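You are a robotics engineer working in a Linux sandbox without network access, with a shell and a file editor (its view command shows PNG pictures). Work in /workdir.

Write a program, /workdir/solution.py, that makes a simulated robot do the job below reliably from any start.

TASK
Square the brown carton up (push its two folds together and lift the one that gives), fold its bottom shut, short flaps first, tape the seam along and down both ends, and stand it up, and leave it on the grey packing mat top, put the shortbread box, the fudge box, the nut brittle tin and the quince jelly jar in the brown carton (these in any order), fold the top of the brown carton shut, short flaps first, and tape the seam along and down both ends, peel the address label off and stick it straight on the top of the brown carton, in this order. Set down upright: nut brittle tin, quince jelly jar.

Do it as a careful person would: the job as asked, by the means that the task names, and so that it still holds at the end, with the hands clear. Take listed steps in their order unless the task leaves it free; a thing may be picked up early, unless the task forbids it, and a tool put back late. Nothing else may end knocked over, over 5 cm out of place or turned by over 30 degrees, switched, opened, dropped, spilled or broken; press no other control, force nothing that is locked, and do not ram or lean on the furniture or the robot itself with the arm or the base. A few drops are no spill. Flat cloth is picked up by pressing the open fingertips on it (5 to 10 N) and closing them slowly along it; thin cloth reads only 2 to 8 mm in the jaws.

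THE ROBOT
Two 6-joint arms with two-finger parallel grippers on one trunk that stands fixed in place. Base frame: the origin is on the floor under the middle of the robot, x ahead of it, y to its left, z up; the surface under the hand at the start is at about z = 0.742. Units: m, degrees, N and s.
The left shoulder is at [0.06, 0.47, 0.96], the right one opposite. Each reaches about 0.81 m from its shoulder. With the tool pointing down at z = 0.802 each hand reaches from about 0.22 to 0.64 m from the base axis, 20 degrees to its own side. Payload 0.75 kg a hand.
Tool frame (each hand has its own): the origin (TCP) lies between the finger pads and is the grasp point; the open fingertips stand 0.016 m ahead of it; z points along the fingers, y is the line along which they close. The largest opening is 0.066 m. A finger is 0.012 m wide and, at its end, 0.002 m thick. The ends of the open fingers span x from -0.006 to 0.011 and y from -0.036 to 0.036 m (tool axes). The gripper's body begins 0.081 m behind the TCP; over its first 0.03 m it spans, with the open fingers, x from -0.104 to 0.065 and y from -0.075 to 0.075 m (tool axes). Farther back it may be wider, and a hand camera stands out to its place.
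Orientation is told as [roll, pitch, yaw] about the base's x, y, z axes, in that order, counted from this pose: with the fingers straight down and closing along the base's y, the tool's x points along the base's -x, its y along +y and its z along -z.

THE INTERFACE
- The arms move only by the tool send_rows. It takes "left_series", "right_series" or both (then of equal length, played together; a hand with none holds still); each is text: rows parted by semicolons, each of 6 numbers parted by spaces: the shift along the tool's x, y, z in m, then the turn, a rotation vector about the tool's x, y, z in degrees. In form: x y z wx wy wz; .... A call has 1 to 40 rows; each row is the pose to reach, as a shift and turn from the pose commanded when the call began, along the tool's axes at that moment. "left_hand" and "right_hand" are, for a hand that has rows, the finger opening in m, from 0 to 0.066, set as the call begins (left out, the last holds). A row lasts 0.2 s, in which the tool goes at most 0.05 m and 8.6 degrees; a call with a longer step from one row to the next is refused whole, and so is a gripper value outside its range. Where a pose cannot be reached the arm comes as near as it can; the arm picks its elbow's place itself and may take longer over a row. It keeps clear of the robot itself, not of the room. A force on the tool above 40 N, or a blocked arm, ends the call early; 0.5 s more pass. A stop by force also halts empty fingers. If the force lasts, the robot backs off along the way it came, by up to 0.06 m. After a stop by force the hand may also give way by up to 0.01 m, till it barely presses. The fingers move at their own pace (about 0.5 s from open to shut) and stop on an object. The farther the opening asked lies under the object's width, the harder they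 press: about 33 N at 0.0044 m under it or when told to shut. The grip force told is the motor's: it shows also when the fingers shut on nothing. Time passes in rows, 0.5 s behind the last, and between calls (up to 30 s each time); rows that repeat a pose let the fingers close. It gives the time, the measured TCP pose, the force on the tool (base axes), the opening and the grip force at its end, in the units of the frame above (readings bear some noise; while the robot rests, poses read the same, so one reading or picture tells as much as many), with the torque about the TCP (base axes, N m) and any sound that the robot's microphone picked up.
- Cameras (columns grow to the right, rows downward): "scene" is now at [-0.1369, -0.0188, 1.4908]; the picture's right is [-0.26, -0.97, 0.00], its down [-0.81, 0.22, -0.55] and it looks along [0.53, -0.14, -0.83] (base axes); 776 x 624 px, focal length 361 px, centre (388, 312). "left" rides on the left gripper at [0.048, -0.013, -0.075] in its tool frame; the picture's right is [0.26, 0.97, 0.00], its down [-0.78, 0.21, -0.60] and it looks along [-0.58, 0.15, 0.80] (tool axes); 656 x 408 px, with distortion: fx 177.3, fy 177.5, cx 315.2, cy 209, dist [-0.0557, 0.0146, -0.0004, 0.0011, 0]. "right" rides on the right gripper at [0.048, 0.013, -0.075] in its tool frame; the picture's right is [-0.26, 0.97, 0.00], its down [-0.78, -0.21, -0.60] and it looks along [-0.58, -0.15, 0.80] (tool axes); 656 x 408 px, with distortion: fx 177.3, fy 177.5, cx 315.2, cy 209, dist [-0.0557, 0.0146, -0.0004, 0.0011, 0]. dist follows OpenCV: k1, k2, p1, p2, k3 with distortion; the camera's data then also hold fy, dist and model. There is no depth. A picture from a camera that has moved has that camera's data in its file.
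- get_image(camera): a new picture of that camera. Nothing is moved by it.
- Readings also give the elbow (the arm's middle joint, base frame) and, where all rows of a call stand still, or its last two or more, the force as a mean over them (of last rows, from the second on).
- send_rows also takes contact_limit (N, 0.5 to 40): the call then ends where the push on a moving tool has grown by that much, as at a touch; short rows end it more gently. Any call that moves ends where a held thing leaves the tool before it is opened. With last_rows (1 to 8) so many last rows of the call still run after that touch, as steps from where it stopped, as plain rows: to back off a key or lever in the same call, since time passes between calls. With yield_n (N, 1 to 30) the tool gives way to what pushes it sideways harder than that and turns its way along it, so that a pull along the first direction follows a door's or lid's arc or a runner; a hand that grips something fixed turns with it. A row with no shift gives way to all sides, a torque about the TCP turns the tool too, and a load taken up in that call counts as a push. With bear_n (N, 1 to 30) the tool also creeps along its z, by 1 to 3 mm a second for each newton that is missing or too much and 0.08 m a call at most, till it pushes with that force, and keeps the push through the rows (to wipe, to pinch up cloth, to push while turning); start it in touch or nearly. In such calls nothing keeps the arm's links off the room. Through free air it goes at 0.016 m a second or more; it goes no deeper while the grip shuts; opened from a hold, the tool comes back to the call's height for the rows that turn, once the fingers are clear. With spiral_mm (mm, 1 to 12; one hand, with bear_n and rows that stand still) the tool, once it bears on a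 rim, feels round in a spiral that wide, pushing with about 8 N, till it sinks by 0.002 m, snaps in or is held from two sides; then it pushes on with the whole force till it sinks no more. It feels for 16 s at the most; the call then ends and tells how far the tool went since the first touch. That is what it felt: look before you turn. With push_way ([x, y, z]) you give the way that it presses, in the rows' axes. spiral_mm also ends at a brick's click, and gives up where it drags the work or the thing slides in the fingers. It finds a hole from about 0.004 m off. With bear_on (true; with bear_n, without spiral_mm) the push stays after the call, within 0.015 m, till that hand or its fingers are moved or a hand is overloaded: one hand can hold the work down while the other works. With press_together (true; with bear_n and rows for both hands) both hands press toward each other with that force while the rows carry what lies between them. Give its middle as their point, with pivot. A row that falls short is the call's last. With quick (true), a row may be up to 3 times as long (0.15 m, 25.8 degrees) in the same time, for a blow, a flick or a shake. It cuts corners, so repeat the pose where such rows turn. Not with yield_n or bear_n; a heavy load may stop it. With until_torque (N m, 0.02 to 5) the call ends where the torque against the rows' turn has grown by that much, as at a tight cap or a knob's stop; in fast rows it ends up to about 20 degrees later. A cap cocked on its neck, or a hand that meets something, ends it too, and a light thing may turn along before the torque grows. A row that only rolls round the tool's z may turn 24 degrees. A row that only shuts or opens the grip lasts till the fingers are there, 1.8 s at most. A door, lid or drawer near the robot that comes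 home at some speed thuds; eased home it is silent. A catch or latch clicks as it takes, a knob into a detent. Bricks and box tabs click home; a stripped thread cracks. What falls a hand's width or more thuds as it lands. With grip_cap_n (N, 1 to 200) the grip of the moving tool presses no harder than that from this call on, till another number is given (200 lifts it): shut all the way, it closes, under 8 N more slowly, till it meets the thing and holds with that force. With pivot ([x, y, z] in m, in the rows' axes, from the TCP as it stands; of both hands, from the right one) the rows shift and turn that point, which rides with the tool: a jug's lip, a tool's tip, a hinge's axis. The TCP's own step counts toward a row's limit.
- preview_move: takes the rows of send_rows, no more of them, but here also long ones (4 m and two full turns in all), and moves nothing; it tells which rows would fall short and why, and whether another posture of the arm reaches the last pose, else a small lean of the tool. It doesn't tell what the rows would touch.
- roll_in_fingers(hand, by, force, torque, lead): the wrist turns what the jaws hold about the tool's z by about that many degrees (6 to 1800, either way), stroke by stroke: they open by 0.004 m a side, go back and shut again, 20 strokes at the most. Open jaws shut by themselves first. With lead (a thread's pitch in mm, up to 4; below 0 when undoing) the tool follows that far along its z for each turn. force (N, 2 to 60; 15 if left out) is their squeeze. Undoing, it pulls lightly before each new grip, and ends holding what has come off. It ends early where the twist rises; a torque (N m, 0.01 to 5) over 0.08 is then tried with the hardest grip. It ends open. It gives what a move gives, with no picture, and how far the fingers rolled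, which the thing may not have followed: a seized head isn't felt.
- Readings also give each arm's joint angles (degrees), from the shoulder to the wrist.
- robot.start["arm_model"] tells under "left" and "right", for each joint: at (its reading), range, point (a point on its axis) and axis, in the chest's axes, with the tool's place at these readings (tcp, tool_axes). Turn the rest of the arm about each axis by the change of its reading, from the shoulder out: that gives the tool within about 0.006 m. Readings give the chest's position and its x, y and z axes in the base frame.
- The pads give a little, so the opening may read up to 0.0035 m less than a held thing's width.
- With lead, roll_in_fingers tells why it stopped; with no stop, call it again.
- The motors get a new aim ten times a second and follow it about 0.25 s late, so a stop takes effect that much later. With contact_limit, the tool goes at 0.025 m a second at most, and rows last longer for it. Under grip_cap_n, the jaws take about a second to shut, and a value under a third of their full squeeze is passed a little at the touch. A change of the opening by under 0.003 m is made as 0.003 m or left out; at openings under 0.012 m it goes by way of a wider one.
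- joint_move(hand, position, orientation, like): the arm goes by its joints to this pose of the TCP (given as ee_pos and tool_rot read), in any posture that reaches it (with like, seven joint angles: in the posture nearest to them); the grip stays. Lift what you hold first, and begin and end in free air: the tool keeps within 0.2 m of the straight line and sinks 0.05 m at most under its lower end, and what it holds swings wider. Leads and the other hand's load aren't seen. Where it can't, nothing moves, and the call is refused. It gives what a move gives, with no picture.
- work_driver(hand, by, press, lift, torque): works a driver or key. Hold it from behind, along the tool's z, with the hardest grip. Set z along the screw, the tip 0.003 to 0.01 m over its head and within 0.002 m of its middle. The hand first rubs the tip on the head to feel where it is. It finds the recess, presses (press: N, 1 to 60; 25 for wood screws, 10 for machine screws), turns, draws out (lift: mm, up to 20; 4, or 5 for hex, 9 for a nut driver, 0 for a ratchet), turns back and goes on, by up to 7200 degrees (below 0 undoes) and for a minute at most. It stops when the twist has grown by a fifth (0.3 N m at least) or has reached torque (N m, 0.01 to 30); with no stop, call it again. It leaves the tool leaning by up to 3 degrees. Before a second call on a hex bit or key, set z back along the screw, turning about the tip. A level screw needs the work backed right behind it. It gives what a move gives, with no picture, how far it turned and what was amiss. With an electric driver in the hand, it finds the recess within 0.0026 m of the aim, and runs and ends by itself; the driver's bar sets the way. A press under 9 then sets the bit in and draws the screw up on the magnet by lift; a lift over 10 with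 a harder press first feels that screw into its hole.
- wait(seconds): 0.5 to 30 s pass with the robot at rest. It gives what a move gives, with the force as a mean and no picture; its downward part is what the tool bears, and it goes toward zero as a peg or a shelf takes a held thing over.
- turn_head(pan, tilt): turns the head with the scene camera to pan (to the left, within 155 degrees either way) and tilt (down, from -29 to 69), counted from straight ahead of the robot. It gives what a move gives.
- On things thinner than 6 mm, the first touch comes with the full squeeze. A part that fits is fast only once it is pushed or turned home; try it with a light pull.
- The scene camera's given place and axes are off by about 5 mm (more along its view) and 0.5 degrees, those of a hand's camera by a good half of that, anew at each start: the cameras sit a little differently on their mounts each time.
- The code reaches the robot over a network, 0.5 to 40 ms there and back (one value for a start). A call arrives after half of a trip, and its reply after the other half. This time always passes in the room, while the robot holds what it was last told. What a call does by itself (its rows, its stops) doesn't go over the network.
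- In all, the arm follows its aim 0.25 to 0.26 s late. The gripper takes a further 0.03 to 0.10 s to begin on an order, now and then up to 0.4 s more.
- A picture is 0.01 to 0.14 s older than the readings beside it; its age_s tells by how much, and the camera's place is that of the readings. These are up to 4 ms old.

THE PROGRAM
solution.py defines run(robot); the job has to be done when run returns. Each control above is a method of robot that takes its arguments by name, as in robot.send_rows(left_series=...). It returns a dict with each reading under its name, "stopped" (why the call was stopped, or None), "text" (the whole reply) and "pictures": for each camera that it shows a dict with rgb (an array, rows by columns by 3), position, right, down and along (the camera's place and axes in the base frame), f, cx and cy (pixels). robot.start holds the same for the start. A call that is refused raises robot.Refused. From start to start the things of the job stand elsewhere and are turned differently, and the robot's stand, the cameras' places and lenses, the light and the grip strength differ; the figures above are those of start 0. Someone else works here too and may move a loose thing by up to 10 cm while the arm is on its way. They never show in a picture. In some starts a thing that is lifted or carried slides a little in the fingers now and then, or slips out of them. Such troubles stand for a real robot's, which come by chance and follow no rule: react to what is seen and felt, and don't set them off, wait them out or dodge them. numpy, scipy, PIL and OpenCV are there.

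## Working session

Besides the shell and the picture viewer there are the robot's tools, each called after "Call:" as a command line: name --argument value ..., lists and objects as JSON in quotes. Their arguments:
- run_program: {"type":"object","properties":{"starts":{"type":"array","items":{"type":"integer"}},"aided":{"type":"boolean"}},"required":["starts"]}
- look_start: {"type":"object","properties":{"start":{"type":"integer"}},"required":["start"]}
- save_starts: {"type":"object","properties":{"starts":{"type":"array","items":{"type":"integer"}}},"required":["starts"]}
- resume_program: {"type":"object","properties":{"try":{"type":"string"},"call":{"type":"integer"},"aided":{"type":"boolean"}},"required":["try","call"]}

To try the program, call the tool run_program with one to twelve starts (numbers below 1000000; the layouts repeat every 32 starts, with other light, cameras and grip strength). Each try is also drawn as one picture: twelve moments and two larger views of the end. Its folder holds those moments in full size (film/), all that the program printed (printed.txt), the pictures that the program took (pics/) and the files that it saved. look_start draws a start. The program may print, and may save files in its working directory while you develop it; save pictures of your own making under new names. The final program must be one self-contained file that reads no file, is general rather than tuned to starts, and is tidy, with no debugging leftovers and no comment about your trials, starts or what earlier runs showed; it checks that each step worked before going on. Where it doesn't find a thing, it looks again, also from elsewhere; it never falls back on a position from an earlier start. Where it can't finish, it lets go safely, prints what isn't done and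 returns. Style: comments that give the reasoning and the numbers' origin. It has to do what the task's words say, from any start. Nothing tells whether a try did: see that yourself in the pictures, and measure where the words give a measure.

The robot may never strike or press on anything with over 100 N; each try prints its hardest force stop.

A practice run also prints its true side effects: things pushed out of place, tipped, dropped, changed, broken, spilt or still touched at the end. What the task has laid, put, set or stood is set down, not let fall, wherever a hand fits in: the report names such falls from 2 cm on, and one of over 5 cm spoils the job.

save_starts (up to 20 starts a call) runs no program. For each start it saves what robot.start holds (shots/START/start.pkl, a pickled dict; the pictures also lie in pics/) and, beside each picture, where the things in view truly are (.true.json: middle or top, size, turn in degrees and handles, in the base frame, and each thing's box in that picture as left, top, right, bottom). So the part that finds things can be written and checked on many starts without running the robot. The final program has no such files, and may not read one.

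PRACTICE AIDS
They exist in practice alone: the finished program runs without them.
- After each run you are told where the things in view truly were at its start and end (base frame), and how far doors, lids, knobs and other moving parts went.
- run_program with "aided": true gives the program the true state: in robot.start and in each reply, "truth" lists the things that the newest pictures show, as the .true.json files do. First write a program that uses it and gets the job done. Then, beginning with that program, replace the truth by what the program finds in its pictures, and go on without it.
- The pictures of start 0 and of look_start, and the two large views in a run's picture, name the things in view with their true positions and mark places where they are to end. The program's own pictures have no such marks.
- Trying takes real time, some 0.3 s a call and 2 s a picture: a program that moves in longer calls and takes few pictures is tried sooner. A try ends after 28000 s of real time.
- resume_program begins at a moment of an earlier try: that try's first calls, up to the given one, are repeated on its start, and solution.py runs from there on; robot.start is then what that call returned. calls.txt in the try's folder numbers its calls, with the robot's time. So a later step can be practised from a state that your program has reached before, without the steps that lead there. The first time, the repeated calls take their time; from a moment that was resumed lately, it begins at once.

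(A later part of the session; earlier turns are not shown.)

```bash
cd /workdir; for r in 031 032 033 035; do echo == $r; grep -E "beside|held|fold|free" runs/${r}_start4/log.txt | sed -E 's/([^0-9])0\./\1./g; s/\[ +/[/g; s/ +\]/]/g; s/ +/ /g' | cut -c1-200 | head -14; done; grep -E "left |right |out " runs/060_start4/log.txt | sed -E 's/([^0-9])0\./\1./g; s/\[ +/[/g; s/ +\]/]/g; s/ +/ /g' | cut -c1-200 | sed -n 6,24p; echo; grep -E "wedge|left |right " runs/069_start0/log.txt | cut -c1-200 | head -8;  grep -E "wedge|left |right " runs/069_start5/log.txt | cut -c1-200 | head -8
```

```text
== 031
== 032
== 033
r fold_a_long_flap room 16 (0, 55, 180) [23 -23 135 -119 -38 -82]
#7 beside c[.429 -.145 .868] yaw-27 zt0 sk87 f3,104,3,103,1,0,1,0 | l e[4 3 -1] F[-4 7 1] w66 r e[2 -2 0] F[-4 -4 0] w0
#24 held c[.377 -.171 .867] yaw-44 zt1 sk91 f90,104,91,102,12,0,4,0 | l e[2 -1 4] F[6 -1 10] w65 r e[-1 0 -8] F[1 0 -4] w0
== 035
l fold_a_long_flap room 25 (40, 55, 180) [43 33 63 -138 -42 -55]
r fold_a_long_flap room 19 (0, 55, 180) [17 -16 129 63 42 93]
#7 beside c[.428 -.145 .868] yaw-26 zt0 sk87 f1,104,-1,103,1,0,1,0 | l e[0 1 -2] F[-2 0 1] w0 r e[0 0 1] F[1 -1 2] w0
#16 held c[.423 -.153 .868] yaw-33 zt0 sk89 f91,104,91,102,3,0,2,0 | l e[-1 -3 6] F[-3 3 9] w0 r e[-2 3 1] F[-1 0 9] w0
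#17 free c[.423 -.152 .868] yaw-33 zt0 sk89 f51,104,52,102,2,0,1,0 | l e[1 0 -2] F[5 -6 -1] w0 r e[-1 0 -2] F[0 1 -3] w0
#26 left c[.444 -.106 .794] yaw153 zt180 sk89 f90,90,90,90,-56,105,43,106 | l e[-10 -8 -2] F[-4 7 3] w0 r e[-1 -1 -4] F[1 0 0] w64
#27 left c[.444 -.106 .794] yaw153 zt180 sk89 f90,90,90,90,-56,105,59,106 | l e[-10 -6 -3] F[-5 8 5] w0 r e[-1 -1 -4] F[0 0 0] w64
#29 out c[.444 -.107 .794] yaw153 zt180 sk89 f90,90,90,90,-56,88,60,87 | l e[-10 -8 -4] F[-4 7 5] w0 r e[2 -1 0] F[1 1 -3] w40
#30 left c[.444 -.107 .794] yaw153 zt180 sk89 f90,90,90,90,-56,90,90,90 | l e[0 0 -1] F[-4 3 7] w0 r e[1 -1 1] F[1 1 -2] w40
#33 right c[.444 -.106 .794] yaw153 zt180 sk89 f90,90,90,90,-49,90,90,90 | l e[1 -1 -2] F[-3 2 5] w0 r e[2 0 1] F[-1 -2 -5] w0
#34 right c[.444 -.106 .794] yaw153 zt180 sk89 f90,90,90,90,-30,90,90,90 | l e[1 -1 -2] F[-3 2 6] w0 r e[3 1 4] F[-2 -2 -5] w0
#35 right c[.444 -.106 .794] yaw153 zt180 sk89 f90,90,90,90,-13,90,90,90 | l e[1 -1 -2] F[-2 2 7] w0 r e[2 2 3] F[-1 -1 -5] w0
#36 right c[.444 -.106 .794] yaw153 zt180 sk89 f90,90,90,90,3,90,90,90 | l e[1 -1 -2] F[-2 2 7] w0 r e[0 3 3] F[0 -2 -4] w0
#37 right c[.444 -.106 .794] yaw153 zt180 sk89 f90,90,90,90,19,90,90,90 | l e[1 -1 -2] F[-1 3 7] w0 r e[-1 3 1] F[-5 -5 1] w0
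#38 right c[.444 -.106 .794] yaw153 zt180 sk89 f90,90,90,90,34,90,90,90 | l e[1 -1 -2] F[-2 2 8] w0 r e[-1 2 0] F[-5 -5 2] w0
#39 right c[.444 -.106 .794] yaw153 zt180 sk89 f90,90,90,90,53,90,90,90 | l e[1 -1 -2] F[-2 2 6] w0 r e[-1 3 1] F[-5 -4 5] w0
#40 right c[.444 -.106 .794] yaw153 zt180 sk89 f90,90,90,90,71,90,90,90 | l e[1 -1 -2] F[-2 2 7] w0 r e[-1 2 0] F[-4 -2 6] w0
#41 right c[.444 -.107 .794] yaw153 zt180 sk89 f90,90,90,90,90,90,90,90 | l e[1 -1 -2] F[-1 3 5] w0 r e[0 1 -1] F[-3 -2 6] w0

left [-0.278 -0.177  0.039  2.346 -1.446 -1.225 -0.002  0.001 -0.002  0.002 -0.001  0.    -0.124 -0.172 -0.074] 
right [-0.884 -0.256 -0.001  1.293  1.846 -4.248  0.002 -0.001 -0.001  0.001 -0.002 -0.004  0.168  0.34   0.011]
STOP 112 stopped in row 2 (left hand): the held thing left the tool; the commanded pose is now the measured one
STOP 122 stopped in row 3 (right hand): the arm was blocked; the commanded pose is now the measured one
STUCK 122 square it stopped in row 3 (right hand): the arm was blocked; the commanded pose is now the measured one
jump left 1 -0.005 0.000
STOP 158 stopped in row 2 (right hand): the held thing left the tool; the commanded pose is now the measured one
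STOP 169 stopped (right hand): the arm was blocked; the commanded pose is now the measured one
left [ 0.346  0.179 -0.161 -0.766  0.046  1.481 -0.001 -0.    -0.001 -0.     0.002 -0.    -0.226  0.114  0.033] 
right [ 1.147 -0.205 -0.123 -3.709  1.169  2.537  0.     0.001 -0.004  0.001  0.001 -0.003  0.186 -0.406 -0.189]
STOP 128 stopped in row 2 (left hand): the held thing left the tool; the commanded pose is now the measured one
STOP 137 stopped in row 3 (left hand): the held thing left the tool; the commanded pose is now the measured one
STOP 139 stopped in row 3 (right hand): the arm was blocked; the commanded pose is now the measured one
STUCK 139 square it stopped in row 3 (right hand): the arm was blocked; the commanded pose is now the measured one
jump left 1 -0.014 -0.009
STOP 183 stopped in row 3 (right hand): the arm was blocked; the commanded pose is now the measured one
```

```bash
cd /workdir; sed -E 's/([^0-9])0\./\1./g; s/\[ +/[/g; s/ +\]/]/g; s/ +/ /g' runs/030_start4/log.txt | cut -c1-170 | sed -n '/crease/,$p' | head -48; ./lg 14 'MARK 4' 12 200; cat tmp/D.py; cat fk
```

```text
r crease_a_flap room 18 (10, 1) [31 38 38 5 95 -28]
#15 above c[.426 -.144 .868] yaw-28 zt0 sk88 f1,53,-1,67,0,0,1,0 | l e[0 0 -5] F[2 -1 0] w55 r e[1 -1 0] F[10 6 1] w60
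#16 follow c[.426 -.145 .868] yaw-28 zt0 sk88 f1,68,-1,67,0,0,1,0 | l e[0 0 -5] F[1 -1 -1] w55 r e[0 0 2] F[5 3 4] w60
#17 follow c[.426 -.144 .868] yaw-28 zt0 sk88 f1,94,-1,67,0,0,1,0 | l e[0 0 -5] F[1 0 -1] w55 r e[-1 2 2] F[0 0 6] w60
#18 follow c[.426 -.144 .868] yaw-28 zt0 sk88 f1,117,-1,67,0,0,1,0 | l e[0 0 -5] F[1 -1 0] w55 r e[2 0 1] F[2 0 7] w60
#19 follow c[.426 -.144 .868] yaw-28 zt0 sk88 f1,133,-1,67,0,0,1,0 | l e[0 0 -5] F[2 0 0] w55 r e[-1 1 -2] F[0 1 5] w60
#20 follow c[.426 -.144 .868] yaw-28 zt0 sk88 f1,133,-1,67,0,0,1,0 | l e[0 0 -5] F[2 0 0] w55 r e[-1 1 -2] F[4 3 4] w60
STOP 21 stopped in row 2 (right hand): the held thing left the tool; the commanded pose is now the measured one
#22 w c[.434 -.149 .869] yaw-29 zt0 sk88 f1,135,-1,67,1,0,1,0 | l e[0 0 -5] F[1 -1 2] w55 r e[0 -1 0] F[-4 -3 -1] w39
2.5
#23 w c[.43 -.148 .869] yaw-29 zt0 sk88 f1,143,-1,67,1,0,1,0 | l e[0 0 -5] F[1 -1 2] w55 r e[1 -1 0] F[-2 -2 0] w30
2.7
#24 w c[.426 -.147 .869] yaw-28 zt1 sk88 f1,153,-1,67,1,0,1,0 | l e[0 0 -6] F[2 0 2] w55 r e[1 -1 0] F[-4 -2 0] w21
4.1
#25 w c[.422 -.145 .869] yaw-28 zt0 sk88 f1,165,-1,67,1,0,1,0 | l e[0 0 -6] F[0 0 2] w55 r e[1 -1 0] F[0 -2 0] w12
3.2
#26 w c[.42 -.145 .869] yaw-27 zt1 sk88 f1,172,-1,67,1,0,1,0 | l e[0 0 -6] F[1 0 0] w55 r e[1 -1 0] F[3 2 1] w8
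17.0
#28 open c[.422 -.145 .868] yaw-27 zt0 sk88 f1,140,-1,67,1,0,1,0 | l e[0 0 -6] F[0 0 0] w55 r e[1 1 0] F[3 2 2] w50
#29 free c[.426 -.147 .868] yaw-28 zt0 sk88 f1,105,-1,67,1,0,1,0 | l e[0 0 -6] F[2 0 2] w55 r e[0 1 -5] F[-9 -6 -5] w50
r crease_a_flap room 15 (10, -1) [53 18 71 1 80 -6]
#33 above c[.426 -.147 .868] yaw-28 zt0 sk88 f1,105,-1,67,1,0,1,0 | l e[0 0 -6] F[0 0 0] w55 r e[-1 0 0] F[0 0 3] w60
#34 follow c[.427 -.147 .868] yaw-28 zt0 sk88 f1,105,-1,67,1,0,1,0 | l e[0 0 -6] F[2 -1 0] w55 r e[0 0 0] F[1 1 2] w60
#35 follow c[.426 -.147 .868] yaw-28 zt0 sk88 f1,104,-1,90,1,0,1,0 | l e[0 0 -6] F[0 0 1] w55 r e[2 0 1] F[2 0 5] w60
#36 follow c[.426 -.147 .868] yaw-28 zt0 sk88 f1,104,-1,112,1,0,1,0 | l e[0 0 -6] F[0 -1 1] w55 r e[0 1 2] F[1 1 6] w60
#37 follow c[.426 -.147 .868] yaw-28 zt0 sk88 f1,104,-1,131,1,0,1,0 | l e[0 0 -6] F[0 0 0] w55 r e[0 0 0] F[2 0 6] w60
#38 follow c[.426 -.147 .868] yaw-28 zt0 sk88 f1,104,-1,131,1,0,1,0 | l e[0 0 -6] F[0 -1 0] w55 r e[0 0 -1] F[2 3 3] w60
#39 w c[.416 -.143 .868] yaw-29 zt0 sk87 f1,104,-1,132,1,0,1,0 | l e[0 0 -6] F[0 0 1] w55 r e[0 0 -1] F[5 5 3] w40
0.6
#40 w c[.419 -.145 .868] yaw-29 zt0 sk87 f1,104,-1,140,1,0,1,0 | l e[0 0 -6] F[0 0 1] w55 r e[-1 0 -1] F[6 6 4] w31
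2.4
#41 w c[.422 -.147 .868] yaw-29 zt0 sk87 f1,104,-1,152,1,0,1,0 | l e[0 0 -6] F[0 -1 1] w55 r e[-2 1 -2] F[3 5 1] w20
3.8
STOP 42 stopped in row 1 (right hand): the held thing left the tool; the commanded pose is now the measured one
#43 w c[.429 -.147 .868] yaw-28 zt0 sk87 f1,104,-1,166,1,0,1,0 | l e[0 0 -6] F[1 1 0] w55 r e[-1 1 -1] F[-5 -5 -1] w11
3.0
#44 w c[.433 -.148 .869] yaw-27 zt0 sk88 f1,104,-1,172,1,0,1,0 | l e[0 0 -6] F[1 0 0] w55 r e[1 0 -1] F[-5 -6 0] w7
21.1
#46 open c[.433 -.147 .868] yaw-27 zt0 sk87 f1,104,-1,139,1,0,1,0 | l e[0 0 -6] F[1 -1 0] w55 r e[2 0 -1] F[-2 -4 1] w50
#47 free c[.428 -.145 .868] yaw-26 zt0 sk87 f1,104,-1,103,1,0,1,0 | l e[0 0 -6] F[1 0 1] w55 r e[2 1 -5] F[1 0 -4] w50
#49 creased c[.428 -.145 .868] yaw-26 zt0 sk87 f1,104,-1,103,1,0,1,0 | l e[0 0 -6] F[0 -1 0] w55 r e[2 1 -3] F[4 1 3] w50
== runs/070_start14
=== MARK 4 fold the bottom's short flaps call 119 t 168 real 282
PLACE room 7 nr 0 c[464 -124 867] yaw-95 zt0 sk83 f[-1 -1 2 2 0 0 0 0]
l fold_a_short_flap room 7 [40, 0, 180] [30 38 49 53 78 103] 
r fold_a_short_flap room 7 [40, 0, 180] [2 -0 107 58 70 84] 
#122 SEE c[464 -124 867] yaw-95 zt0 sk83 f[-1 -1 2 2 0 0 0 0] shown .29 err[3 -1 -1 -0 0] f[-2 -1 1 0]
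#123 beside c[460 -123 868] yaw-95 zt0 sk83 f[0 0 0 1 -1 0 0 0] | l e[-1 -1 -1] F[-8 4 -1] w40 r e[-0 1 0] F[-1 -1 2] w40
#124 half c[463 -125 868] yaw-29 zt0 sk43 f[-1 1 -1 1 -1 0 0 0] | l e[-3 -2 5] F[-8 8 4] w40 r e[2 -1 4] F[-6 -4 6] w40
#125 over c[456 -108 868] yaw-30 zt0 sk63 f[1 -0 -1 1 -1 0 1 0] | l e[18 18 7] F[3 -2 1] w40 r e[6 -12 -2] F[0 -1 -0] w40
#130 SEE c[431 -154 867] yaw-86 zt0 sk83 f[-3 1 22 -1 0 0 0 0] shown .10 err[-2 -33 -1 -75 20] f[-4 1 23 -2]
#131 SEE c[436 -123 867] yaw-12 zt0 sk64 f[1 2 -1 -1 0 0 0 0] shown .26 err[3 -2 -1 -0 1] f[-0 2 0 -2]
STUCK 131 fold the bottom's short flaps a short flap still stands open
#133 SEE c[436 -123 867] yaw-12 zt0 sk64 f[0 2 -1 -1 0 0 0 0] shown .26 err[3 -2 -1 -1 1] f[-1 2 0 -2]
"""load the dev build at a fake mark: D.py N K code"""
import sys,os,pickle
N,K=int(sys.argv[1]),sys.argv[2]; os.environ['FAKE']=str(N); os.makedirs('/tmp/d',exist_ok=True); os.chdir('/tmp/d')
exec(open('/workdir/solution.py').read()); _log=sys.stdout
m=pickle.load(open(K if '/' in K else '/workdir/tmp/fake/%d/mark_%s.pkl'%(N,K),'rb')); b=object.__new__(Body); vars(b).update(thaw(m['body']))
def attempt(f,*a):
    try: return f(*a)
    except Stuck as e: print(e)
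exec(sys.argv[3])
#!/bin/bash
cd /workdir; (if [ $# = 0 ]; then seq 0 31; else echo "$@" | tr ' ' '\n'; fi) | xargs -P 2 -I{} sh -c 'OMP_NUM_THREADS=1 python3 dev/fake.py {} > tmp/fake/{}.txt 2>&1'
for n in ${@:-$(seq 0 31)}; do echo "$n: $(grep -v 'FAST JOINT' tmp/fake/$n.txt | uniq | tr '\n' ' ' | cut -c1-420) | mv $(grep -c '^move' tmp/fake/$n/log.txt) carry $(grep -c carry_the tmp/fake/$n/log.txt) drag $(grep -c drag_the tmp/fake/$n/log.txt) low: $(grep -E '^. .* room (-[0-9]+|0|1|2) ' tmp/fake/$n/log.txt | awk '{printf "%s:%s ", $2, $4}') $(grep slow tmp/fake/$n/log.txt | tr '\n' ' ')"; done
```

```bash
cd /workdir; cat dev/pack.py; cat tmp/ed.py; cat tmp/V.py
```

```text
# ---------------------------------------------------------------- packing

def transfer(thing, over, target, pick, drop, tilt, roll, lean):
    """The hand's route, with the thing's foot as high as `over` on the way; up there the fingers may lean more."""
    start, end = thing.grasp(pick, tilt, roll), target.grasp(drop, tilt, roll)
    up = [(raised(pose, over - at.foot[2])[0], aim(azimuth, tilt + lean, roll)) for pose, at, azimuth in ((start, thing, pick), (end, target, drop))]
    return [up[0], raised(start, 0.05), start, raised(start, 0.05), *up, raised(end, 0.07), end, raised(end, 0.07), up[1]]


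# The heights to clear (the goods, the carton's flaps), and the fingers' tilts to try.
INTO_CARTON, ON_TABLE = ([0.91], (8, 0, 16, 24)), ((0.825, 0.93), (8, 20, 32, 45))


def plan_move(b, hand, thing, targets, heights, tilts):
    """A plan that takes a thing to one of these places; None if there is none."""
    obstacles = [b.carton, *b.around(thing.name), *contents(b)]

    def fits(pose, opening):
        return (overreach(hand, *pose) < 0 and finger_room([pose], opening, obstacles) > 0.003
                and rate_route(hand, [pose], obstacles, least=3)[1] is not None)

    def options():
        for tilt, roll in product(tilts, (0, 180)):
            picks = [a for a in thing.azimuths(hand) if fits(thing.grasp(a, tilt, roll), 0.066)]
            for target in targets if picks else ():
                drops = [a for a in target.azimuths(hand) if fits(target.grasp(a, tilt, roll), thing.size[1] + 0.006)]
                yield from product([thing], heights, [target], picks[:2], drops[:2], [tilt], [roll], (0, 18))

    try:
        return choose(hand, transfer, options(), obstacles, 8, 1)
    except NoWay:
        return None


def move_thing(b, hand, plan):
    thing, over, target, pick, *posture = plan.option
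    log('move', hand, thing.name, thing.foot, target.foot, pick, posture)
    b.begin(hand, plan)
    b.move(hand, raised(plan.route[1], 0.02), jaws=0.066)
    found = recheck(b, hand, thing)
    route = transfer(found, over, target, pick + found.yaw - thing.yaw, *posture)
    b.move(hand, raised(route[2], 0.035))
    b.settle(hand); show(b, 'above', thing)
    b.move(hand, route[2], step=0.015)
    b.grip(hand, 0.0); show(b, 'grip', thing)
    if abs(b.opening(hand) - thing.size[1] + 0.002) > 0.006 and not FAKE:
        raise Stuck("the %s hand missed the %s" % (hand, thing.name))
    b.holding = True
    del b.things[thing.name]
    b.move(hand, *route[3:7], step=0.025)
    b.settle(hand); show(b, 'over', thing)
    b.move(hand, raised(route[7], 0.02), step=0.015)
    b.move(hand, raised(route[7], -0.004), step=0.004, contact_limit=10); show(b, 'down', thing)
    b.holding = False
    b.grip(hand, thing.size[1] + 0.007)
    b.move(hand, *route[8:], step=0.02); show(b, 'free', thing)
    return target


def slot(carton, name, count):
    """The place in the carton for the first or second box or can.

    The cans stand on the bare floor between the short flaps; the boxes lie across on those flaps, which slope by 11 degrees.
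    """
    yaw = wrap(carton.yaw, 180)
    x, y, floor, lean = (((0, -0.026, BOARD, 0), (0, 0.038, BOARD, 0)) if blank(name).round
                         else ((0.066, 0, 2 * BOARD, -11), (-0.066, 0, 2 * BOARD, 11)))[count]
    return Thing(name, *(carton.centre + rz(yaw) @ vec(x, y, 0))[:2], yaw + 90, MAT + floor, lean)


def contents(b):
    return [slot(b.carton, name, count) for name, count in b.packed.items()]


def free_slots(b, name):
    taken = [count for other, count in b.packed.items() if blank(other).round == blank(name).round]
    return {slot(b.carton, name, count): count for count in (0, 1) if count not in taken}


def free_spots(b, thing):
    """Places on the table for a thing, clear of all else and of the edges (0.19 before and 0.45 left of the mat's middle)."""
    spots = [thing.at(x, y, heading(vec(x, y, 0) - SHOULDER["right"]) + turned)
             for x in b.mat[0] + np.arange(-0.14, 0.2, 0.025) for y in b.mat[1] + np.arange(0, 0.41, 0.025)
             for turned in ((0,) if thing.round else (15, 45, -15))]
    solids = [b.carton, *b.around(thing.name)]
    return [spot for spot in spots if spot.rim()[:, 0].min() > b.mat[0] - 0.185 and spot.rim()[:, 1].max() < b.mat[1] + 0.44
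            and all(solid(spot.rim() + z * EZ).min() > 0.025 for solid in solids for z in (0.01, 0.11, 0.15))]


def set_down(b, thing, spots):
    """Bring a thing to the first of these spots that a hand can get it to; False if there is none."""
    for spot, hand in ((spot, hand) for spot in spots for hand in HANDS):
        if plan := plan_move(b, hand, thing, [spot], *ON_TABLE):
            b.things[thing.name] = move_thing(b, hand, plan)
            park(b, hand)
            see_things(b, thing.name)
            return True
    return False


def move_aside(b, thing, harmless=bool):
    """Bring a thing to the left of the mat, the farther the better."""
    spots = [spot for spot in free_spots(b, thing) if spot.foot[1] > b.mat[1] + 0.24 and spot.foot[0] < b.mat[0] + 0.1]
    set_down(b, thing, filter(harmless, sorted(spots, key=lambda spot: -spot.foot[1])))


def pack_one(b):
    """One thing goes into the carton, or to a spot from which the right hand can take it there."""
    loose = [whereabouts(b, name) for name in GOODS if name not in b.packed]
    # The boxes go in first: the taller cans would leave the fingers no room beside them.
    due = [thing for thing in loose if not thing.round] or loose
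    for thing, hand in product(due, ("right", "left")):
        slots = free_slots(b, thing.name)
        if plan := plan_move(b, hand, thing, slots, *INTO_CARTON):
            b.packed[thing.name] = slots[move_thing(b, hand, plan)]
            b.expected = b.carton
            return finish(b)
    crowding = [thing for thing in loose if thing not in due and min(box(thing.rim()).min() for box in due) < 0.03]
    for thing in due + crowding:
        spots = sorted(free_spots(b, thing), key=lambda spot: np.linalg.norm(spot.foot[:2] - (0.2, 0)))[:40]
        if set_down(b, thing, (spot for spot in spots if plan_move(b, "right", spot, free_slots(b, thing.name), *INTO_CARTON))):
            return None
    raise NoWay("no hand can bring the %s to the carton" % due[0].name)


# ---------------------------------------------------------------- the label

BITE = 0.012  # how far the fingertips reach over the label's end


def label_grip(yaw, slope, turned, side):
    """Tool axes for pinching a label's end that points along `yaw` and `slope` downward; the fingers cross it by `turned`."""
    return rz(yaw) @ ry(slope) @ edgewise(turned, 90, side)


def peeling(feeder, steepest, turned, least, side):
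    """The left hand pinches the overhanging end and lifts it at 45 degrees; the fingers slope with it as far as the wrist can."""
    along = flat(feeder.yaw)
    bar = feeder.label() - (LABEL[0] / 2 - OVERHANG) * along

    def at(peeled, angle):
        free = OVERHANG - BITE + peeled
        point = bar + (peeled - free * cos(angle)) * along + free * sin(angle) * EZ
        return put(point, label_grip(feeder.yaw, np.clip(angle, least, steepest), turned, side), fingertip())
    start = at(0, 0)
    return ([raised(backed(start, 0.05), 0.06), backed(start, 0.04), start, at(0, 20)]
            + [at(peeled, min(45, 25 + 1000 * peeled)) for peeled in np.arange(0.01, 0.111, 0.02)] + [raised(at(0.11, 45), 0.04)])


def label_spot(carton):
    """On the lid's left half, lengthwise."""
    top, seam = carton.lid()
    return top + 0.03 * np.cross(seam, EZ), seam


def plan_labelling(b):
    """The label is lowered free end first, and the right hand dabs it on before the left lets go."""
    middle, seam = label_spot(b.carton)
    free = LABEL[0] - BITE
    peel = choose("left", peeling, product([whereabouts(b, "label feeder")], (45, 30, 18), (0, -20, 20), (12, 17), (1, -1)), [b.carton, *b.around()], enough=5)

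    def lay_the_label(slope):
        def at(angle):
            point = middle + (free * cos(angle) - LABEL[0] / 2) * seam + (free * sin(angle) + 0.003) * EZ
            return put(point, label_grip(heading(-seam), slope - 0.3 * angle, peel.option[2], peel.option[4]), fingertip())
        return [raised(at(28), 0.05)] + [at(angle) for angle in (28, 22, 15, 8, 0)] + [backed(at(0), 0.04), raised(backed(at(0), 0.06), 0.08)]

    def dab_the_label(turned, tilt, roll):
        R = aim(heading(-seam) + 90 - turned, tilt, roll)
        return [put(middle + s * seam + z * EZ, R, fingertip()) for s in (-0.045, 0.045) for z in (0.1, 0)]

    return {"peel": peel, "lay": b.choose("left", lay_the_label, product((28, 22, 34)), [b.carton], enough=8),
            "dab": b.choose("right", dab_the_label, product((0, 15, -15), (25, 40), (0, 180)), [b.carton], enough=8)}


def peel_label(b, plan):
    feeder, *posture = plan.option
    b.begin("left", plan)
    b.grip("left", 0.066)
    route = peeling(recheck(b, "left", feeder), *posture)
    b.move("left", route[1], jaws=0.03)
    b.settle("left")
    b.move("left", route[2], step=0.01)
    b.settle("left"); show(b, 'astride', 'address label')
    b.grip("left", 0.0)
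    b.move("left", *route[3:], step=0.005, swing=3); show(b, 'peeled', 'address label'); snap(b, 'peeled', 'left', 'scene')


def stick_label(b, plans):
    middle, seam = label_spot(b.carton)
    route, R = plans["lay"].route, plans["dab"].route[0][1]

    def dab(*spots):
        for s in spots:
            pose = put(middle + s * seam, R, fingertip())
            b.move("right", raised(pose, 0.012), jaws=0.04)
            b.move("right", pose, pushing(pose, -8 * EZ), step=0.005)
            b.move("right", raised(pose, 0.012))

    take_positions(b, {"left": plans["lay"], "right": plans["dab"]}, b.carton)
    b.settle("left"); show(b, 'over', 'address label')
    b.move("left", *route[1:6], step=0.005); show(b, 'laid', 'address label')
    dab(-0.04, -0.02)
    b.grip("left", 0.008)
    b.move("left", route[6], step=0.006)
    b.move("left", route[7])
    dab(0, 0.022, 0.045)
    b.shift("right", 0.1 * EZ)
    finish(b); show(b, 'stuck', 'address label')
def ed(f, *pairs):
    p = '/workdir/dev/%s.py' % f; s = open(p).read()
    for a, c in zip(pairs[::2], pairs[1::2]):
        assert s.count(a) == 1, (f, s.count(a), a[:80]); s = s.replace(a, c)
    open(p, 'w').write(s)
def redef(f, name, text):
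    """replace the top-level def `name`"""
    import re
    p = '/workdir/dev/%s.py' % f; s = open(p).read()
    m = re.search(r'^def %s\(.*?(?=^\n\n\S|\Z)' % name, s, re.S | re.M); assert m, name
    open(p, 'w').write(s[:m.start()] + text.strip('\n') + '\n' + s[m.end():])
import os, sys, glob
os.makedirs('/workdir/tmp/v', exist_ok=True); CWD = os.getcwd(); os.chdir('/workdir/tmp/v')
for _f in 'base carton see find thing dbg steps pack main'.split() + os.environ.get('EXTRA', '').split():
    exec(compile(open('/workdir/dev/%s.py' % _f).read(), _f, 'exec'))
os.chdir('/workdir')
def load(f):
    d = pickle.load(open(f, 'rb')); v = object.__new__(View)
    v.rgb = np.float32(cv2.imdecode(d['png'], 1)[:, :, ::-1]); v.pose, v.focal, v.middle = d['pose'], d['focal'], d['middle']
    v.free = np.float32(np.unpackbits(d['free'])[:v.rgb.shape[0] * v.rgb.shape[1]].reshape(v.rgb.shape[:2]))
    d['data'] = thaw(d['data']); d['carton'] = thaw(d['carton']); return v, d
def picture(v, box=None, scale=2, cartons=(), points=()):
    im = cv2.resize(np.uint8(v.rgb[:, :, ::-1]), None, fx=scale, fy=scale, interpolation=cv2.INTER_CUBIC)
    for c, col in zip(cartons, ((0, 255, 0), (255, 0, 255), (255, 255, 0))):
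        for p in v.project(seen_edges(c.boards(), v.pose[0])[0]): cv2.circle(im, tuple(np.int32((p + .5) * scale).tolist()), 1, col, -1)
    for p in points: cv2.circle(im, tuple(np.int32((v.project(p) + .5) * scale).tolist()), 1, (255, 0, 0), -1)
    return im if box is None else im[int(box[1] * scale):int(box[3] * scale), int(box[0] * scale):int(box[2] * scale)]
def sheet(ims, cols, names=None, out='/workdir/tmp/m.png'):
    h, w = max(i.shape[0] for i in ims), max(i.shape[1] for i in ims); S = np.zeros((h * -(-len(ims) // cols), w * cols, 3), np.uint8)
    for k, i in enumerate(ims):
        y, x = k // cols * h, k % cols * w; S[y:y + i.shape[0], x:x + i.shape[1]] = i
        if names: cv2.putText(S, str(names[k]), (x + 3, y + 14), 0, .5, (0, 0, 0), 3); cv2.putText(S, str(names[k]), (x + 3, y + 14), 0, .5, (255, 255, 255), 1)
    cv2.imwrite(out, S)
if __name__ == '__main__':
    fs = [f for p in sys.argv[1:] for f in sorted(glob.glob('/workdir/runs/' + p))]; ims = []
    for f in fs:
        v, d = load(f); ims.append(picture(v, (230, 130, 680, 420), 1.4) if v.rgb.shape[1] > 700 else picture(v, None, 0.96))
    sheet(ims, 2 if len(ims) > 1 else 1, [f.split('runs/')[1].replace('views/', '') for f in fs])
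```

```bash
cd /workdir; for s in 0 1 3 10 14; do echo == $s; grep -E "th90|th140|held|back|astride|over |down |STOP|MARK [345]" runs/070_start$s/log.txt | sed -E 's/([^0-9])0\./\1./g; s/\[ +/[/g; s/ +\]/]/g; s/ +/ /g' | cut -c1-170 | sed -n '/th90/,/MARK 4/p' | head -12; done
```

```text
== 0
#93 th90 c[506 -114 820] yaw-100 zt90 sk90 f[-0 0 0 0 -0 0 0 0] | l e[-3 -2 4] F[-2 4 17] w0 r e[4 -4 2] F[-4 -4 3] w60
#94 th140 c[519 -53 798] yaw-97 zt90 sk135 f[-0 0 0 2 -0 0 0 0] | l e[2 -0 4] F[1 1 15] w0 r e[10 -7 9] F[-9 -10 12] w59
#95 held c[520 -52 798] yaw-96 zt90 sk135 f[-0 0 0 2 -0 0 0 0] | l e[3 -0 4] F[0 3 16] w0 r e[11 -6 9] F[-6 -8 12] w59
#96 back c[514 -104 820] yaw-96 zt90 sk90 f[-0 0 0 1 -1 0 0 0] | l e[2 -0 4] F[-0 4 16] w0 r e[1 0 1] F[1 0 3] w60
=== MARK 3 stand it bottom up call 103 t 142 real 239
#106 astride c[513 -104 820] yaw-97 zt90 sk90 f[0 0 0 1 -1 0 0 0] | r e[1 1 1] F[-2 -4 2] w50
#108 over c[459 -129 878] yaw-94 zt177 sk93 f[0 0 -1 0 -2 0 0 1] | r e[1 -1 -2] F[-8 -6 -4] w3
#109 down c[461 -128 869] yaw-94 zt1 sk87 f[0 0 -0 1 -1 0 0 0] | r e[-0 0 1] F[9 5 2] w3
=== MARK 4 fold the bottom's short flaps call 114 t 163 real 273
== 1
#122 th90 c[513 -131 820] yaw-103 zt90 sk88 f[-0 0 0 0 0 0 0 0] | l e[-1 -1 5] F[-2 5 16] w0 r e[5 -5 3] F[-3 -3 4] w60
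#123 th140 c[527 -73 798] yaw-101 zt90 sk135 f[-0 0 0 0 0 0 0 0] | l e[2 0 5] F[-0 2 16] w0 r e[8 -7 9] F[-9 -9 12] w59
#124 held c[528 -71 798] yaw-101 zt90 sk135 f[-0 0 0 0 0 0 0 0] | l e[3 1 5] F[0 3 16] w0 r e[9 -6 9] F[-8 -8 11] w59
#125 back c[518 -123 820] yaw-101 zt90 sk90 f[-0 0 0 0 0 0 0 0] | l e[3 0 5] F[-0 4 17] w0 r e[0 0 0] F[0 0 2] w60
=== MARK 3 stand it bottom up call 132 t 181 real 288
== 3
#101 th90 c[497 -54 820] yaw-100 zt90 sk89 f[-0 0 0 0 0 0 0 0] | l e[-2 -2 3] F[-2 4 17] w0 r e[4 -3 2] F[-5 -4 3] w60
#102 th140 c[509 7 798] yaw-97 zt90 sk135 f[-0 0 0 0 0 0 0 0] | l e[3 1 3] F[-0 2 15] w0 r e[8 -5 8] F[-9 -12 12] w58
#103 held c[509 8 798] yaw-97 zt90 sk135 f[-0 0 0 0 0 0 0 0] | l e[4 1 3] F[1 4 16] w0 r e[9 -5 8] F[-7 -10 11] w59
#104 back c[503 -44 820] yaw-97 zt90 sk90 f[-0 0 0 1 0 0 0 0] | l e[4 0 3] F[-1 3 17] w0 r e[0 1 1] F[4 1 -3] w60
=== MARK 3 stand it bottom up call 111 t 156 real 259
== 10
#99 th90 c[523 -186 820] yaw-116 zt90 sk90 f[0 0 0 0 -0 0 0 0] | l e[-6 -2 3] F[-2 3 13] w0 r e[5 -4 3] F[-4 -2 3] w60
STOP 100 stopped in row 10 (right hand): the force on the tool passed its limit at 44 N (the readings are from after th
=== MARK 3 stand it bottom up call 112 t 144 real 243
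#115 astride c[525 -186 820] yaw-116 zt90 sk89 f[0 0 -1 3 -0 -1 0 0] | r e[4 1 -0] F[-3 -4 3] w50
#117 over c[462 -162 886] yaw-95 zt177 sk93 f[0 -1 -0 0 -2 0 -1 3] | r e[-1 -1 -0] F[-10 -5 -5] w2
#118 down c[466 -162 873] yaw-95 zt2 sk87 f[-1 0 -1 3 -0 -1 0 0] | r e[0 -2 0] F[11 5 2] w2
=== MARK 4 fold the bottom's short flaps call 123 t 164 real 275
== 14
#98 th90 c[505 2 820] yaw-102 zt90 sk89 f[-0 0 0 0 -0 0 0 0] | l e[-0 -3 3] F[-4 6 18] w0 r e[5 -4 1] F[-3 -5 2] w60
#99 th140 c[520 58 800] yaw-101 zt88 sk135 f[-5 0 0 1 2 0 0 0] | l e[2 -3 3] F[0 1 14] w0 r e[10 -10 11] F[-18 -24 18] w59
#100 held c[521 59 801] yaw-100 zt87 sk135 f[-7 0 0 1 3 0 0 0] | l e[3 -3 4] F[-0 2 15] w0 r e[12 -9 12] F[-15 -20 17] w59
#101 back c[509 8 820] yaw-101 zt90 sk90 f[0 0 0 1 -1 0 0 0] | l e[3 -3 4] F[-1 2 16] w0 r e[-1 -0 1] F[4 3 -4] w60
=== MARK 3 stand it bottom up call 108 t 148 real 252
#111 astride c[508 8 820] yaw-101 zt90 sk90 f[0 0 0 1 -1 0 0 0] | r e[2 -1 -0] F[-2 -4 2] w50
#113 over c[460 -124 879] yaw-95 zt177 sk98 f[0 0 -1 0 -2 0 0 1] | r e[2 -1 -2] F[-10 -6 -3] w2
#114 down c[460 -122 870] yaw-95 zt179 sk97 f[0 0 -1 0 0 0 0 1] | r e[0 0 1] F[10 4 3] w2
=== MARK 4 fold the bottom's short flaps call 119 t 168 real 282
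```

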